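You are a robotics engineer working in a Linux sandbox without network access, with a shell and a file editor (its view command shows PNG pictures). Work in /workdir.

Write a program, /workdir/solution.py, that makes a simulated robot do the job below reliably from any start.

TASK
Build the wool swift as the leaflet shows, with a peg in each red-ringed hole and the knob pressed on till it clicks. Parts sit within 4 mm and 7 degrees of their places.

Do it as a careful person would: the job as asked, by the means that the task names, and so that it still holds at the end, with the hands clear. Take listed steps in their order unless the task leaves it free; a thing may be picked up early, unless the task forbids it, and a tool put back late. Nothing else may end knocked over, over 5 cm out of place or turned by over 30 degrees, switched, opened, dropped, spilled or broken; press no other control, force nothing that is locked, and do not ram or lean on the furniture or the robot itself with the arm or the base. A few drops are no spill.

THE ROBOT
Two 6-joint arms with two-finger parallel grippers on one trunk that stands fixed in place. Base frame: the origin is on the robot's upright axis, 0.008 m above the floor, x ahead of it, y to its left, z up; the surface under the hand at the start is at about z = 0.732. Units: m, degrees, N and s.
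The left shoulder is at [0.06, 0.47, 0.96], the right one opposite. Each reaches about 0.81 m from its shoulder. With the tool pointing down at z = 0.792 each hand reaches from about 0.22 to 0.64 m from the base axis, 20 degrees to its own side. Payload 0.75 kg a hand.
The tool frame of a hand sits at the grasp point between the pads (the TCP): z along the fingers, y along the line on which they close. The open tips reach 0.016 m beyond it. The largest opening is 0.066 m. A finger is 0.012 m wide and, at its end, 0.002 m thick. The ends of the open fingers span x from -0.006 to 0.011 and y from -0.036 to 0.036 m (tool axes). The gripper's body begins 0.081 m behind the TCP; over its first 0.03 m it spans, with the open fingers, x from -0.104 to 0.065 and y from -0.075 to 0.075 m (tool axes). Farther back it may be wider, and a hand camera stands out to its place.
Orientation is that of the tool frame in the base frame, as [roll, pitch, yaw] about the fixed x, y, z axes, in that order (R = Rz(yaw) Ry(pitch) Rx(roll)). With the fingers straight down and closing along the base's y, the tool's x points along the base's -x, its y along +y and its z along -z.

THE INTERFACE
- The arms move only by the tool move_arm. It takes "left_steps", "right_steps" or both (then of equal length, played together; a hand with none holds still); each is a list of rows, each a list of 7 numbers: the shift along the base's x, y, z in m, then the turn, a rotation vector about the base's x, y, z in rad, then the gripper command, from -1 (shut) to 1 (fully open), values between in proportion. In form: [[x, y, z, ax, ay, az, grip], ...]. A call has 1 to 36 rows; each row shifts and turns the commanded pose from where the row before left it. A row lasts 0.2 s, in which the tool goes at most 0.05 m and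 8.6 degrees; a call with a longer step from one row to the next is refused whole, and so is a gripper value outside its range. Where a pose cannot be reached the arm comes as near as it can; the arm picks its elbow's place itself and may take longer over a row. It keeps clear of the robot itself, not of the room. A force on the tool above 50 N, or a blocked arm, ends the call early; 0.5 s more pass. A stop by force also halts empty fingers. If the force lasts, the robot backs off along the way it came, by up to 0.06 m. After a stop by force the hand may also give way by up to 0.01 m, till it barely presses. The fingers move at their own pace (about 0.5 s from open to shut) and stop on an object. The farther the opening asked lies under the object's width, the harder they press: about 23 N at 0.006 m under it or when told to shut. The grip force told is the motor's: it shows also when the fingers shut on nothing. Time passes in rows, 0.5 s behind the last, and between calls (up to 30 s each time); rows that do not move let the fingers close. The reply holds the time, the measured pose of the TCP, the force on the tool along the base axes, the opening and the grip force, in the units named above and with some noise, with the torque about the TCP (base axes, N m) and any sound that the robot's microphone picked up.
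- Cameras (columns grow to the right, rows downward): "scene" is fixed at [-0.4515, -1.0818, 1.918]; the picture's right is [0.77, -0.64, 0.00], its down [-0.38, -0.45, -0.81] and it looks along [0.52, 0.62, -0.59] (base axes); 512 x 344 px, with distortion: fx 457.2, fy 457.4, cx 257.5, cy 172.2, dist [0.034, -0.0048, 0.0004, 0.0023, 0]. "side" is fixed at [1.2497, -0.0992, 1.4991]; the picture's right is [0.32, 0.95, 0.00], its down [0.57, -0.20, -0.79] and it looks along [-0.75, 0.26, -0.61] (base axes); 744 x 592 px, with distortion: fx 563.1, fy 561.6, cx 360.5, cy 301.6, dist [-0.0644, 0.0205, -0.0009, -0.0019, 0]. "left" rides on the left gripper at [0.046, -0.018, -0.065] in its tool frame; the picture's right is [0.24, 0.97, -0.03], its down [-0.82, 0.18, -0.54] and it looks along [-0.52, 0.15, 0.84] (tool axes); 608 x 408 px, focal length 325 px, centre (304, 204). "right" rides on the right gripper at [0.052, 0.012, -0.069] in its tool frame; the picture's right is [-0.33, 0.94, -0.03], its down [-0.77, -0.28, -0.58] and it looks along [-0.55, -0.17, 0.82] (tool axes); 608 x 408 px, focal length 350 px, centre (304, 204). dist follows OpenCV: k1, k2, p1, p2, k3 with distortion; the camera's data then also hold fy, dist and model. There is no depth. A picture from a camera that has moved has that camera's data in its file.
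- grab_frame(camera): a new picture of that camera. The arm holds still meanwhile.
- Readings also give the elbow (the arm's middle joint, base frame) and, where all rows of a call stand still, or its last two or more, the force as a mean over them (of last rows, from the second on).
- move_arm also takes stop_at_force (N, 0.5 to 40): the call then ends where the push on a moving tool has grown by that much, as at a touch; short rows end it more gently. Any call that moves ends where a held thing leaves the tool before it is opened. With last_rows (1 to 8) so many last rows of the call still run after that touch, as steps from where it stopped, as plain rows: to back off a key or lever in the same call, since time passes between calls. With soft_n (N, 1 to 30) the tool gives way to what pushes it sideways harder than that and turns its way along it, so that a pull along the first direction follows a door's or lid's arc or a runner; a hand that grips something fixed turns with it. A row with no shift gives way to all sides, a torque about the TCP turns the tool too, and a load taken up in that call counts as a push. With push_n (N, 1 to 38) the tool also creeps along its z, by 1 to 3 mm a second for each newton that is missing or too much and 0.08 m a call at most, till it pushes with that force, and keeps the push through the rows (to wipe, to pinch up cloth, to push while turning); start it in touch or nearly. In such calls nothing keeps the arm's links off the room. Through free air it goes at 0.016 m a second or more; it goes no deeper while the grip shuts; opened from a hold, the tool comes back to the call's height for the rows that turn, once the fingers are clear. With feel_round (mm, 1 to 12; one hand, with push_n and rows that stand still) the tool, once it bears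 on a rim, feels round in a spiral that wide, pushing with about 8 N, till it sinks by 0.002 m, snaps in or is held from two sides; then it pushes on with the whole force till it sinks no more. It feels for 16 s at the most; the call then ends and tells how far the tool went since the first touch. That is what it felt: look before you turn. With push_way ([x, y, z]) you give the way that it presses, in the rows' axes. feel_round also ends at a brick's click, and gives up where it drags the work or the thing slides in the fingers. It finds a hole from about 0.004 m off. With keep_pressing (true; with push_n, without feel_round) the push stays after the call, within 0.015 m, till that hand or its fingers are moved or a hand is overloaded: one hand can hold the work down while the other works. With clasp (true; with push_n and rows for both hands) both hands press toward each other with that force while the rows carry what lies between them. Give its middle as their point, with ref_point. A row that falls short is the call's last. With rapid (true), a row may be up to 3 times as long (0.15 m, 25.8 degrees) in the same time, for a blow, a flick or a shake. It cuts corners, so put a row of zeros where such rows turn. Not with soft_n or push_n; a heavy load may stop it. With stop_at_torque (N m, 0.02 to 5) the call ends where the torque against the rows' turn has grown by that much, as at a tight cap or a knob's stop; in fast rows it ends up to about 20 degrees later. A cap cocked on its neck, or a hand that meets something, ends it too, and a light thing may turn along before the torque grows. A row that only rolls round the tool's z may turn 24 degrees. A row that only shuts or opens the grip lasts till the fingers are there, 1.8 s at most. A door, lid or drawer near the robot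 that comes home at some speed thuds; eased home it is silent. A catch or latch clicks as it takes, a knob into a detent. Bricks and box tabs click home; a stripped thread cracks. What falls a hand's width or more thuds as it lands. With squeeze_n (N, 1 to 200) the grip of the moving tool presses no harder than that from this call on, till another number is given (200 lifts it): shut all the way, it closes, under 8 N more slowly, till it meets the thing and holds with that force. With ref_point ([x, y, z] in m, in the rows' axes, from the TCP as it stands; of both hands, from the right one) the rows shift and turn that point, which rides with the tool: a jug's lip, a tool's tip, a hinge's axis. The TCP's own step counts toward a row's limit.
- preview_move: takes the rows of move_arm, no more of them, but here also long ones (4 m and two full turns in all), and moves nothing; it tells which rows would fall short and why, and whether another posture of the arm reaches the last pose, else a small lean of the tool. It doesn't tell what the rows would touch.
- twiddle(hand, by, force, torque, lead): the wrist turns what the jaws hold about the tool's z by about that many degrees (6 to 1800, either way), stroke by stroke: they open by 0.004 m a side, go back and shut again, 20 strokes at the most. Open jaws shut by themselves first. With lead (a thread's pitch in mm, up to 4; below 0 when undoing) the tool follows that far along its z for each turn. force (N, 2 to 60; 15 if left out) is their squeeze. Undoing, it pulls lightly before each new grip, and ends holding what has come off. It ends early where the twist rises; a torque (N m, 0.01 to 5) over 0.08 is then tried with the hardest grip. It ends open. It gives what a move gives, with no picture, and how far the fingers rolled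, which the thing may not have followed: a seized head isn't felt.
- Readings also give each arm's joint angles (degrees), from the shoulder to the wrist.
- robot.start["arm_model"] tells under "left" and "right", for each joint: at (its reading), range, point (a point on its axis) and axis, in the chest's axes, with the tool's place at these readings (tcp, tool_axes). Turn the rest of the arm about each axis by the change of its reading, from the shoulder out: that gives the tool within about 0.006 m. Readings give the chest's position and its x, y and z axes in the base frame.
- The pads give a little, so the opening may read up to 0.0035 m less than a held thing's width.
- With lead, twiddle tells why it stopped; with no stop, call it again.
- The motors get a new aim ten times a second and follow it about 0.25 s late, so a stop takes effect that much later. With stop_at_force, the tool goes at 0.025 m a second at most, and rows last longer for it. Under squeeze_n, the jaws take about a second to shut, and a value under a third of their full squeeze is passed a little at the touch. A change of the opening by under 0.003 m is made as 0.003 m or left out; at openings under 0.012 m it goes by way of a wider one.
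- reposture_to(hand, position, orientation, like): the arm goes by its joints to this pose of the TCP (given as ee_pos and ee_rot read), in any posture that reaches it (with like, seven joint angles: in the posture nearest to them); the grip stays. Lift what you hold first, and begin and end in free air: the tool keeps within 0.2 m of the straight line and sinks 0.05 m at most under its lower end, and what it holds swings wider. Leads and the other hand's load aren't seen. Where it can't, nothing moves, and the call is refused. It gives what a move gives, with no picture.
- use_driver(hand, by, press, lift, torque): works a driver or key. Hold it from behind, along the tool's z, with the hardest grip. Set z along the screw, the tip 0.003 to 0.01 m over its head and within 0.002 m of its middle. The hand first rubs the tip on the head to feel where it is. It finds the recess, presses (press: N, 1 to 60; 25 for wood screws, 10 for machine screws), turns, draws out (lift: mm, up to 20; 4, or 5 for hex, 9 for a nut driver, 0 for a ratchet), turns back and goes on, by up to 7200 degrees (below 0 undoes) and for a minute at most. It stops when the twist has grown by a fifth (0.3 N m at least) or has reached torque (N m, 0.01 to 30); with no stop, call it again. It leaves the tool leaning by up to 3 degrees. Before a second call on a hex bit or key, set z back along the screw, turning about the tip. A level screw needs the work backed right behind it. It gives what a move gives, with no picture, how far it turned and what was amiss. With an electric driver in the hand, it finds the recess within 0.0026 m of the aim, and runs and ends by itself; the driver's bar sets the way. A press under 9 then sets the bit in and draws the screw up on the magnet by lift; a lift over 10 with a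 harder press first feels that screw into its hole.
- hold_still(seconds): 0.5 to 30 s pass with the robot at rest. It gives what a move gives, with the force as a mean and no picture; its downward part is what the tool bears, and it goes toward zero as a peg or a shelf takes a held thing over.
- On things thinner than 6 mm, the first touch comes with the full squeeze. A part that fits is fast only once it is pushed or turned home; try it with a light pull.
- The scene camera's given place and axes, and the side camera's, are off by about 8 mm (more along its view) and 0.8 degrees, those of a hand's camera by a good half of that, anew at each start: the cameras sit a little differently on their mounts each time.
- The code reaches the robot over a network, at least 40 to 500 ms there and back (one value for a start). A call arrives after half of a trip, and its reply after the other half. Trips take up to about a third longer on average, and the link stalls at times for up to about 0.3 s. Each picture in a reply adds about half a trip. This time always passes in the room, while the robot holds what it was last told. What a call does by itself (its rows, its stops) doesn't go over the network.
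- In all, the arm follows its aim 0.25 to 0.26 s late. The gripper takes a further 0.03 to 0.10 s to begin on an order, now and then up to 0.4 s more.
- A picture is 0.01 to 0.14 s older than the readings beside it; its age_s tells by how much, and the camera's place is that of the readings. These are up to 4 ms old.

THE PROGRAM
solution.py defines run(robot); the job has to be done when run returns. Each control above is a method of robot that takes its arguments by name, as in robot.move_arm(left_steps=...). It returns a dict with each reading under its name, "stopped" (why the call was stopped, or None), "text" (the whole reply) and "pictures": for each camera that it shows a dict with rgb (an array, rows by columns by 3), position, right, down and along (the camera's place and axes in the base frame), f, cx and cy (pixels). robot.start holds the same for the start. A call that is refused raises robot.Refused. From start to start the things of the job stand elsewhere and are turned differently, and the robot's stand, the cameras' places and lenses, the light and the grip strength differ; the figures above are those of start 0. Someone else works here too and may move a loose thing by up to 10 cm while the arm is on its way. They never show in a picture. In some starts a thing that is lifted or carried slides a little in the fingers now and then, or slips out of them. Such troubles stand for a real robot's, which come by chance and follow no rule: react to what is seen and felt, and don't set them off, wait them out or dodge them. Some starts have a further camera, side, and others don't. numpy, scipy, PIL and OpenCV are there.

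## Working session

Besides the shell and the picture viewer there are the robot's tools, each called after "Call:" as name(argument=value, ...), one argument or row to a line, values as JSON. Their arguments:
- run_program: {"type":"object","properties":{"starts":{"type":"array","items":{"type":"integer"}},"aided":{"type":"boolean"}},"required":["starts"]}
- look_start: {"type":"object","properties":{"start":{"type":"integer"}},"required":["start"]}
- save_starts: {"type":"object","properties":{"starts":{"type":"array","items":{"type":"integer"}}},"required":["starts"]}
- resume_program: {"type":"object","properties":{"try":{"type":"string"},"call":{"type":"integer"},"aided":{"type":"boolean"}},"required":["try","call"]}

Start 0 reads:
t: 0.0
left_ee_pos: [0.2863, 0.0471, 1.057]
left_ee_rot: [179.2, -0.4, 179.9]
left_contact_force: [0.5, -0.1, 0.4]
left_torque: [0.01, -0.01, 0.02]
left_finger_gap: 0.066
left_finger_force: 0.0
left_joint angles: [61.8, 26.6, 0.0, 52.8, 0.0, 101.5, 61.7]
left_elbow: [0.1488, 0.3049, 1.201]
right_ee_pos: [0.4283, -0.3117, 0.9934]
right_ee_rot: [-179.8, -0.7, -179.9]
right_contact_force: [-0.3, -0.8, -0.3]
right_torque: [0.01, 0.0, -0.02]
right_finger_gap: 0.066
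right_finger_force: 0.0
right_joint angles: [23.2, 9.5, 0.0, 90.7, 0.1, 80.6, 23.0]
right_elbow: [0.1588, -0.427, 1.2461]
chest position: [-0.0, -0.0, 0.9601]
chest axes: [[1.0, 0.0, 0.0], [0.0, 1.0, 0.0], [0.0, 0.0, 1.0]]
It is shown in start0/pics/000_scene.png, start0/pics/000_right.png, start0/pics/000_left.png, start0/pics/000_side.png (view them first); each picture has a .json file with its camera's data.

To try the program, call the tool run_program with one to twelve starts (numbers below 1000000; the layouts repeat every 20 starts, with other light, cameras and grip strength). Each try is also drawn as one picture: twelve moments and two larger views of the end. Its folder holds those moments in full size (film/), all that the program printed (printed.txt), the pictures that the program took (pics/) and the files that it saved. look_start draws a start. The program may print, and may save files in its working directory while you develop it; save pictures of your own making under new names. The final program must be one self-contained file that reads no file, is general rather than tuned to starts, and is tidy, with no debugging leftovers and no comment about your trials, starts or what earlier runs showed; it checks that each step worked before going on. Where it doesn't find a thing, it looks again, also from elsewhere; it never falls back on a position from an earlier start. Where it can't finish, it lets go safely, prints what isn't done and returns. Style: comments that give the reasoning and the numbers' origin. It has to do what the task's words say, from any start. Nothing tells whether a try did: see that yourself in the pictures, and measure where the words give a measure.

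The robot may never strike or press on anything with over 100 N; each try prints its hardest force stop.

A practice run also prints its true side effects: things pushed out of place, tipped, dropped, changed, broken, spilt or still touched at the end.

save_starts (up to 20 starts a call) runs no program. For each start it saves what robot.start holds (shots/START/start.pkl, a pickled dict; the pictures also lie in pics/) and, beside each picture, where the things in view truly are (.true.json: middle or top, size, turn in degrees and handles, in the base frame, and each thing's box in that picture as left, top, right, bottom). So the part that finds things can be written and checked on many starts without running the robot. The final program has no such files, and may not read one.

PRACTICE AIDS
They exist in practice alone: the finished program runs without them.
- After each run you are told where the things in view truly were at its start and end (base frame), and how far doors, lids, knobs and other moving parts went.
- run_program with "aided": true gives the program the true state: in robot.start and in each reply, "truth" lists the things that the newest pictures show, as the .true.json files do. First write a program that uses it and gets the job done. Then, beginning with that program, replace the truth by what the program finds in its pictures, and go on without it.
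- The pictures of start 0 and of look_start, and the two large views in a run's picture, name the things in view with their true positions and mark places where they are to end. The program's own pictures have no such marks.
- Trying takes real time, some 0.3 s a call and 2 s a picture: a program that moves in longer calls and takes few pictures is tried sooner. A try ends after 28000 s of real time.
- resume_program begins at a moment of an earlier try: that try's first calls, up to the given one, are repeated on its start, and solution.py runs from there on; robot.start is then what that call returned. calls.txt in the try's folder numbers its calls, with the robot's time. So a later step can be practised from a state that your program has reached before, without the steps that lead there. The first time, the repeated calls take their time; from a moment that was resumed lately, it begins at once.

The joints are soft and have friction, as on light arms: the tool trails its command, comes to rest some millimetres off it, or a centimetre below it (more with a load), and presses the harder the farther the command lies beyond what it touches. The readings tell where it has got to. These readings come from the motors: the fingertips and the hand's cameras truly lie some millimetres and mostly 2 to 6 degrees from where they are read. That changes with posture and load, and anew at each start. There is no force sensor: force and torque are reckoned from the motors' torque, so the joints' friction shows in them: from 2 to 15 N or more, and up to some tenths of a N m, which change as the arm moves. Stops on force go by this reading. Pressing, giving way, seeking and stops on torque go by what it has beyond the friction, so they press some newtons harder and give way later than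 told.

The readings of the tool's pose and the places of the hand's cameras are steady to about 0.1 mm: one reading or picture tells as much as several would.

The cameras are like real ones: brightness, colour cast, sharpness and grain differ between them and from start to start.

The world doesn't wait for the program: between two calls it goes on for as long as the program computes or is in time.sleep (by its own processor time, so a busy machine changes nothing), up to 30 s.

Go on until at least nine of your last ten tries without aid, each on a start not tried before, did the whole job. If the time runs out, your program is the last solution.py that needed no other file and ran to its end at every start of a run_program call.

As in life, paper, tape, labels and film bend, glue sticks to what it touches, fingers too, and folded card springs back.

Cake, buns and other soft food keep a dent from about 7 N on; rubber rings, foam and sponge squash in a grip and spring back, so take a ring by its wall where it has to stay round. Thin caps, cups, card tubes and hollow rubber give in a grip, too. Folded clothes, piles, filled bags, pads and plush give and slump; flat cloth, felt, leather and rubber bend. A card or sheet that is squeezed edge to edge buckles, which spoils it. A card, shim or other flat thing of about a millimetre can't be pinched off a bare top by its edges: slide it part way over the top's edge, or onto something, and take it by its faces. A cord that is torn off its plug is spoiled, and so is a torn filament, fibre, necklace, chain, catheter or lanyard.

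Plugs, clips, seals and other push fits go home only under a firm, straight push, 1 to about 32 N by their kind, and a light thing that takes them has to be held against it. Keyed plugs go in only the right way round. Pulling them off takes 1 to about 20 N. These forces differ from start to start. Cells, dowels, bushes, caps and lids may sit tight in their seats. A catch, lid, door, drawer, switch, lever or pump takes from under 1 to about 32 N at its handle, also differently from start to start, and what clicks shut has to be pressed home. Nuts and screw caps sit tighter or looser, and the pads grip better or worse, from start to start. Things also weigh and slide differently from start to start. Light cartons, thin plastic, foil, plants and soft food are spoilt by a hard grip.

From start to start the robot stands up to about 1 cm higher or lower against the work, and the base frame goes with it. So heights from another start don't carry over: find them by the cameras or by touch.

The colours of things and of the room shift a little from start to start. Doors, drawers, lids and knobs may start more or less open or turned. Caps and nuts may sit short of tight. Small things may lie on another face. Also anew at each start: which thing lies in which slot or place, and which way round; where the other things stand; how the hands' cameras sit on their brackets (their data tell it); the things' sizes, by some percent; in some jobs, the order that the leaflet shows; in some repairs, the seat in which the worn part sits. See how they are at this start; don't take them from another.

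```bash
cd /workdir; ls -laR . | head -60; cat start0/pics/*.json; nproc; free -g; python3 -c "import cv2,scipy,numpy,sys;print(cv2.__version__,scipy.__version__,numpy.__version__,sys.version)"
```

```text
.:
total 16
drwxr-xr-x  4 agent agent 4096 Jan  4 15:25 .
drwxr-xr-x 22 root  root  4096 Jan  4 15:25 ..
drwxr-xr-x  2 agent agent 4096 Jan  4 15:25 pics
drwxr-xr-x  3 agent agent 4096 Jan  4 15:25 start0

./pics:
total 8
drwxr-xr-x 2 agent agent 4096 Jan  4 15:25 .
drwxr-xr-x 4 agent agent 4096 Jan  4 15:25 ..

./start0:
total 12
drwxr-xr-x 3 agent agent 4096 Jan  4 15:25 .
drwxr-xr-x 4 agent agent 4096 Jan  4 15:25 ..
drwxr-xr-x 2 agent agent 4096 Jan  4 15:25 pics

./start0/pics:
total 1732
drwxr-xr-x 2 agent agent   4096 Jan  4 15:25 .
drwxr-xr-x 3 agent agent   4096 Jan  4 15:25 ..
-rw-r--r-- 1 agent agent    197 Jan  1  1970 000_left.json
-rw-r--r-- 1 agent agent 428075 Jan  1  1970 000_left.png
-rw-r--r-- 1 agent agent    196 Jan  1  1970 000_right.json
-rw-r--r-- 1 agent agent 332300 Jan  1  1970 000_right.png
-rw-r--r-- 1 agent agent    276 Jan  1  1970 000_scene.json
-rw-r--r-- 1 agent agent 306719 Jan  1  1970 000_scene.png
-rw-r--r-- 1 agent agent    278 Jan  1  1970 000_side.json
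-rw-r--r-- 1 agent agent 673524 Jan  1  1970 000_side.png
{"position": [0.2406, 0.0278, 1.122], "right": [-0.2347, 0.9709, 0.0488], "down": [0.8274, 0.1732, 0.5343], "along": [0.5102, 0.1657, -0.8439], "f": 324.9, "cx": 304.0, "cy": 204.0, "age_s": 0.032}{"position": [0.3779, -0.3, 1.063], "right": [0.3271, 0.9448, 0.0192], "down": [0.7747, -0.2797, 0.5673], "along": [0.5413, -0.1707, -0.8233], "f": 349.8, "cx": 304.0, "cy": 204.0, "age_s": 0.039}{"position": [-0.4515, -1.0818, 1.918], "right": [0.7695, -0.6386, 0.0], "down": [-0.3764, -0.4535, -0.8078], "along": [0.5159, 0.6216, -0.5894], "f": 457.2, "cx": 257.5, "cy": 172.2, "fy": 457.4, "dist": [0.034, -0.0048, 0.0004, 0.0023, 0], "model": "radial", "age_s": 0.098}{"position": [1.2497, -0.0992, 1.4991], "right": [0.3244, 0.9459, 0.0], "down": [0.5746, -0.1971, -0.7944], "along": [-0.7514, 0.2577, -0.6074], "f": 563.1, "cx": 360.5, "cy": 301.6, "fy": 561.6, "dist": [-0.0644, 0.0205, -0.0009, -0.0019, 0], "model": "radial", "age_s": 0.115}2
               total        used        free      shared  buff/cache   available
Mem:               3           0           3           0           0           3
Swap:              0           0           0
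4.12.0 1.16.1 2.3.5 3.13.15 (main, Aug  5 2026, 12:25:43) [GCC 15.3.0]
```

View /workdir/start0/pics/000_scene.png

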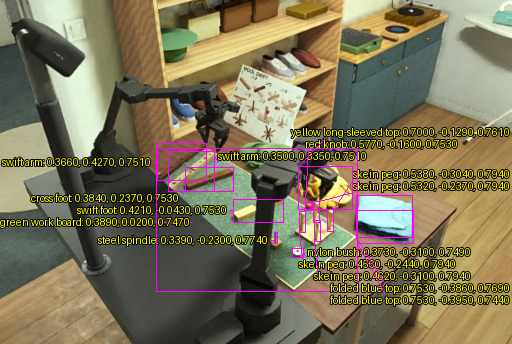

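View /workdir/start0/pics/000_right.png

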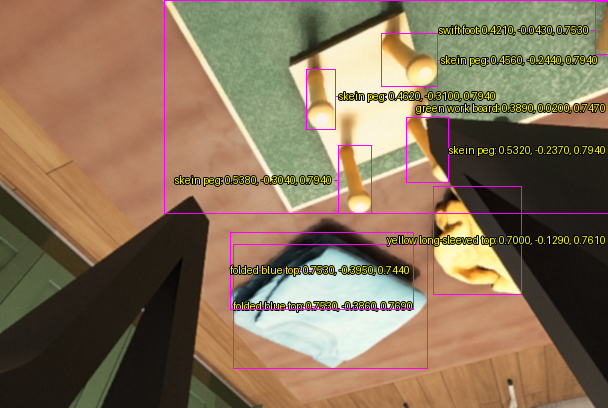

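View /workdir/start0/pics/000_left.png

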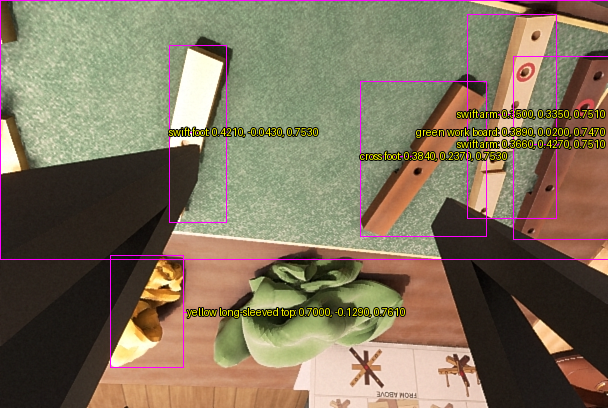

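View /workdir/start0/pics/000_side.png

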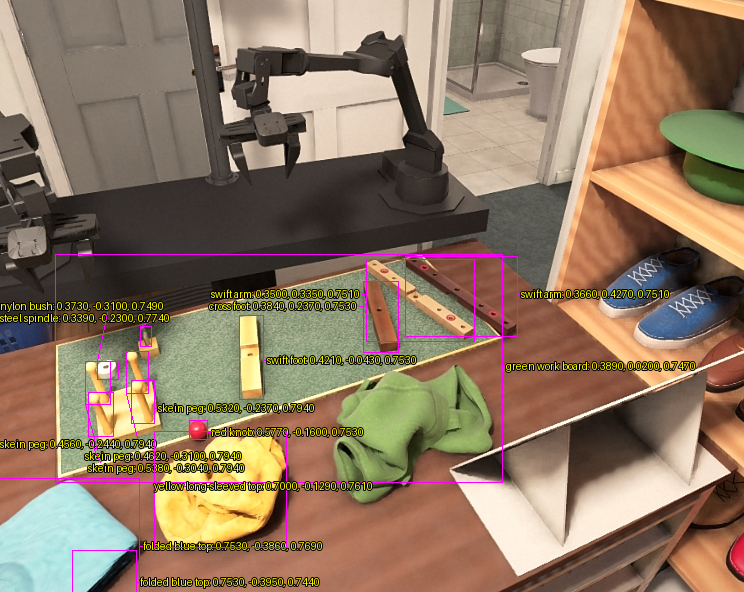

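Call:
save_starts(
  starts=[0,1,2,3,4,5,6,7,8,9,10,11,12,13,14,15,16,17,18,19],
)

```text
shots/0: start.pkl, pics/000_scene.true.json, pics/000_right.true.json, pics/000_left.true.json, pics/000_side.true.json
shots/1: start.pkl, pics/000_scene.true.json, pics/000_right.true.json, pics/000_left.true.json, pics/000_side.true.json
shots/2: start.pkl, pics/000_scene.true.json, pics/000_right.true.json, pics/000_left.true.json, pics/000_side.true.json
shots/3: start.pkl, pics/000_scene.true.json, pics/000_right.true.json, pics/000_left.true.json, pics/000_side.true.json
shots/4: start.pkl, pics/000_scene.true.json, pics/000_right.true.json, pics/000_left.true.json, pics/000_side.true.json
shots/5: start.pkl, pics/000_scene.true.json, pics/000_right.true.json, pics/000_left.true.json, pics/000_side.true.json
shots/6: start.pkl, pics/000_scene.true.json, pics/000_right.true.json, pics/000_left.true.json, pics/000_side.true.json
shots/7: start.pkl, pics/000_scene.true.json, pics/000_right.true.json, pics/000_left.true.json, pics/000_side.true.json
shots/8: start.pkl, pics/000_scene.true.json, pics/000_right.true.json, pics/000_left.true.json, pics/000_side.true.json
shots/9: start.pkl, pics/000_scene.true.json, pics/000_right.true.json, pics/000_left.true.json, pics/000_side.true.json
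shots/10: start.pkl, pics/000_scene.true.json, pics/000_right.true.json, pics/000_left.true.json, pics/000_side.true.json
shots/11: start.pkl, pics/000_scene.true.json, pics/000_right.true.json, pics/000_left.true.json, pics/000_side.true.json
shots/12: start.pkl, pics/000_scene.true.json, pics/000_right.true.json, pics/000_left.true.json, pics/000_side.true.json
shots/13: start.pkl, pics/000_scene.true.json, pics/000_right.true.json, pics/000_left.true.json, pics/000_side.true.json
shots/14: start.pkl, pics/000_scene.true.json, pics/000_right.true.json, pics/000_left.true.json, pics/000_side.true.json
shots/15: start.pkl, pics/000_scene.true.json, pics/000_right.true.json, pics/000_left.true.json, pics/000_side.true.json
shots/16: start.pkl, pics/000_scene.true.json, pics/000_right.true.json, pics/000_left.true.json, pics/000_side.true.json
shots/17: start.pkl, pics/000_scene.true.json, pics/000_right.true.json, pics/000_left.true.json, pics/000_side.true.json
shots/18: start.pkl, pics/000_scene.true.json, pics/000_right.true.json, pics/000_left.true.json, pics/000_side.true.json
shots/19: start.pkl, pics/000_scene.true.json, pics/000_right.true.json, pics/000_left.true.json, pics/000_side.true.json
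```

```bash
cd /workdir; ls shots/0 shots/0/pics; cat shots/0/pics/000_scene.true.json; echo; python3 -c "
import pickle
s=pickle.load(open('shots/0/start.pkl','rb'))
for k,v in s.items():
    if k=='pictures':
        for c,p in v.items(): print(c,{a:(b if a!='rgb' else b.shape) for a,b in p.items()})
    else: print(k,v)
"
```

```text
shots/0:
pics
start.pkl

shots/0/pics:
000_left.json
000_left.png
000_left.true.json
000_right.json
000_right.png
000_right.true.json
000_scene.json
000_scene.png
000_scene.true.json
000_side.json
000_side.png
000_side.true.json
{"time_s": 0.0, "things": [{"name": "swift foot", "centre": [0.421, -0.043, 0.753], "size": [0.211, 0.034, 0.023], "yaw": -8.0, "tilt": 0, "foot_top_z": [0.741, 0.764], "box": [233, 199, 283, 222]}, {"name": "cross foot", "centre": [0.384, 0.237, 0.753], "size": [0.211, 0.034, 0.023], "yaw": 170.0, "tilt": 0, "foot_top_z": [0.741, 0.764], "box": [185, 167, 233, 191]}, {"name": "steel spindle", "centre": [0.339, -0.23, 0.774], "size": [0.01, 0.01, 0.066], "yaw": 174.0, "tilt": 0, "foot_top_z": [0.741, 0.807], "box": [274, 232, 277, 243]}, {"name": "nylon bush", "centre": [0.373, -0.31, 0.749], "size": [0.036, 0.036, 0.015], "yaw": -36.0, "tilt": 0, "foot_top_z": [0.741, 0.756], "box": [292, 248, 303, 257]}, {"name": "swift arm", "centre": [0.35, 0.335, 0.751], "size": [0.321, 0.029, 0.019], "yaw": -161.0, "tilt": 0, "foot_top_z": [0.741, 0.76], "box": [168, 151, 214, 191]}, {"name": "swift arm", "centre": [0.366, 0.427, 0.751], "size": [0.321, 0.029, 0.019], "yaw": -162.0, "tilt": 0, "foot_top_z": [0.741, 0.76], "box": [157, 143, 206, 180]}, {"name": "skein peg", "centre": [0.456, -0.244, 0.794], "size": [0.018, 0.018, 0.104], "yaw": -178.0, "tilt": 0, "foot_top_z": [0.742, 0.847], "box": [299, 211, 305, 232]}, {"name":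 "skein peg", "centre": [0.532, -0.237, 0.794], "size": [0.018, 0.018, 0.104], "yaw": 43.0, "tilt": 0, "foot_top_z": [0.742, 0.847], "box": [313, 201, 319, 222]}, {"name": "skein peg", "centre": [0.462, -0.31, 0.794], "size": [0.018, 0.018, 0.104], "yaw": -59.0, "tilt": 0, "foot_top_z": [0.742, 0.847], "box": [314, 220, 320, 241]}, {"name": "skein peg", "centre": [0.538, -0.304, 0.794], "size": [0.018, 0.018, 0.104], "yaw": 146.0, "tilt": 0, "foot_top_z": [0.742, 0.847], "box": [327, 209, 333, 231]}, {"name": "red knob", "centre": [0.577, -0.16, 0.753], "size": [0.029, 0.029, 0.024], "yaw": 172.0, "tilt": 0, "foot_top_z": [0.741, 0.765], "box": [305, 202, 312, 210]}, {"name": "green work board", "centre": [0.389, 0.02, 0.747], "size": [0.843, 0.345, 0.031], "yaw": -85.0, "tilt": 0, "foot_top_z": [0.732, 0.762], "box": [156, 148, 357, 291]}, {"name": "folded blue top", "centre": [0.753, -0.386, 0.769], "corners": [[0.761, -0.254, 0.772], [0.63, -0.351, 0.78], [0.714, -0.511, 0.78], [0.885, -0.415, 0.781]], "top_z": 0.782, "box": [356, 195, 412, 237]}, {"name": "yellow long-sleeved top", "centre": [0.7, -0.129, 0.761], "corners": [[0.635, -0.039, 0.735], [0.621, -0.203, 0.741], [0.771, -0.215, 0.739], [0.789, -0.076, 0.783]], "top_z": 0.831, "own_corners": [[0.673, -0.212, 0.733], [0.618, -0.075, 0.735], [0.686, -0.034, 0.742], [0.72, -0.124, 0.735]], "lies_open": 0.17, "neck": [0.737, -0.098, 0.756], "box": [298, 166, 352, 209]}, {"name": "folded blue top", "centre": [0.753, -0.395, 0.744], "corners": [[0.766, -0.264, 0.749], [0.631, -0.355, 0.755], [0.708, -0.517, 0.754], [0.882, -0.429, 0.756]], "top_z": 0.757, "box": [357, 210, 413, 243]}]}
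stopped None
text t: 0.0
left_ee_pos: [0.2863, 0.0471, 1.057]
left_ee_rot: [179.2, -0.4, 179.9]
left_contact_force: [0.5, -0.1, 0.4]
left_torque: [0.01, -0.01, 0.02]
left_finger_gap: 0.066
left_finger_force: 0.0
left_joint angles: [61.8, 26.6, 0.0, 52.8, 0.0, 101.5, 61.7]
left_elbow: [0.1488, 0.3049, 1.201]
right_ee_pos: [0.4283, -0.3117, 0.9934]
right_ee_rot: [-179.8, -0.7, -179.9]
right_contact_force: [-0.3, -0.8, -0.3]
right_torque: [0.01, 0.0, -0.02]
right_finger_gap: 0.066
right_finger_force: 0.0
right_joint angles: [23.2, 9.5, 0.0, 90.7, 0.1, 80.6, 23.0]
right_elbow: [0.1588, -0.427, 1.2461]
chest position: [-0.0, -0.0, 0.9601]
chest axes: [[1.0, 0.0, 0.0], [0.0, 1.0, 0.0], [0.0, 0.0, 1.0]]
t 0.0
left_ee_pos [0.2863, 0.0471, 1.057]
left_ee_rot [179.2, -0.4, 179.9]
left_contact_force [0.5, -0.1, 0.4]
left_torque [0.01, -0.01, 0.02]
left_finger_gap 0.066
left_finger_force 0.0
left_joint angles [61.8, 26.6, 0.0, 52.8, 0.0, 101.5, 61.7]
left_elbow [0.1488, 0.3049, 1.201]
right_ee_pos [0.4283, -0.3117, 0.9934]
right_ee_rot [-179.8, -0.7, -179.9]
right_contact_force [-0.3, -0.8, -0.3]
right_torque [0.01, 0.0, -0.02]
right_finger_gap 0.066
right_finger_force 0.0
right_joint angles [23.2, 9.5, 0.0, 90.7, 0.1, 80.6, 23.0]
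right_elbow [0.1588, -0.427, 1.2461]
chest position [-0.0, -0.0, 0.9601]
chest axes [[1.0, 0.0, 0.0], [0.0, 1.0, 0.0], [0.0, 0.0, 1.0]]
scene {'position': array([-0.4515, -1.0818,  1.918 ]), 'right': array([ 0.7695, -0.6386,  0.    ]), 'down': array([-0.3764, -0.4535, -0.8078]), 'along': array([ 0.5159,  0.6216, -0.5894]), 'f': 457.2, 'cx': 257.5, 'cy': 172.2, 'fy': 457.4, 'dist': array([ 0.034 , -0.0048,  0.0004,  0.0023,  0.    ]), 'model': 'radial', 'age_s': 0.098, 'rgb': (344, 512, 3)}
right {'position': array([ 0.3779, -0.3   ,  1.063 ]), 'right': array([0.3271, 0.9448, 0.0192]), 'down': array([ 0.7747, -0.2797,  0.5673]), 'along': array([ 0.5413, -0.1707, -0.8233]), 'f': 349.8, 'cx': 304.0, 'cy': 204.0, 'age_s': 0.039, 'rgb': (408, 608, 3)}
left {'position': array([0.2406, 0.0278, 1.122 ]), 'right': array([-0.2347,  0.9709,  0.0488]), 'down': array([0.8274, 0.1732, 0.5343]), 'along': array([ 0.5102,  0.1657, -0.8439]), 'f': 324.9, 'cx': 304.0, 'cy': 204.0, 'age_s': 0.032, 'rgb': (408, 608, 3)}
side {'position': array([ 1.2497, -0.0992,  1.4991]), 'right': array([0.3244, 0.9459, 0.    ]), 'down': array([ 0.5746, -0.1971, -0.7944]), 'along': array([-0.7514,  0.2577, -0.6074]), 'f': 563.1, 'cx': 360.5, 'cy': 301.6, 'fy': 561.6, 'dist': array([-0.0644,  0.0205, -0.0009, -0.0019,  0.    ]), 'model': 'radial', 'age_s': 0.115, 'rgb': (592, 744, 3)}
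arm_model {'left': {'at': [61.84, 26.63, 0.0, 52.76, 0.02, 101.49, 61.73], 'range': [[-175.0, 175.0], [-104.0, 70.0], [0.0, 0.0], [2.0, 178.0], [-175.0, 175.0], [-105.0, 126.0], [-175.0, 175.0]], 'point': [[0.06, 0.47, -0.0481], [0.06, 0.47, 0.0], [0.06, 0.47, 0.0], [0.1486, 0.3045, 0.2415], [0.2414, 0.1312, 0.2783], [0.2877, 0.0446, 0.2967], [0.287, 0.046, 0.192]], 'axis': [[0.0, 0.0, -1.0], [0.8816, 0.4719, 0.0], [0.0, 0.0, 0.0], [0.8816, 0.4719, 0.0], [-0.4639, 0.8665, -0.1842], [0.8817, 0.4719, -0.0003], [0.0075, -0.0134, 0.9999]], 'slides': [False, False, False, False, False, False, False], 'tcp': [0.2863, 0.0472, 0.097], 'tool_axes': [[-1.0, 0.0012, 0.0067], [0.0013, 0.9999, 0.0134], [-0.0067, 0.0134, -0.9999]]}, 'right': {'at': [23.22, 9.48, 0.0, 90.71, 0.1, 80.55, 23.04], 'range': [[-175.0, 175.0], [-104.0, 70.0], [0.0, 0.0], [2.0, 178.0], [-175.0, 175.0], [-105.0, 126.0], [-175.0, 175.0]], 'point': [[0.06, -0.47, -0.048], [0.06, -0.47, 0.0], [0.06, -0.47, 0.0], [0.1594, -0.4274, 0.2861], [0.3403, -0.3498, 0.2507], [0.4307, -0.311, 0.233], [0.4294, -0.3113, 0.1283]], 'axis': [[0.0, 0.0, 1.0], [-0.3943, 0.919, 0.0], [0.0, 0.0, 0.0], [-0.3943, 0.919, 0.0], [0.9045, 0.3881, -0.1769], [-0.394, 0.9191, 0.0017], [-0.0126, -0.0035, -0.9999]], 'slides': [False, False, False, False, False, False, False], 'tcp': [0.4283, -0.3117, 0.0333], 'tool_axes': [[-0.9999, -0.0021, 0.0118], [-0.0022, 1.0, -0.0035], [-0.0118, -0.0035, -0.9999]]}}
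```

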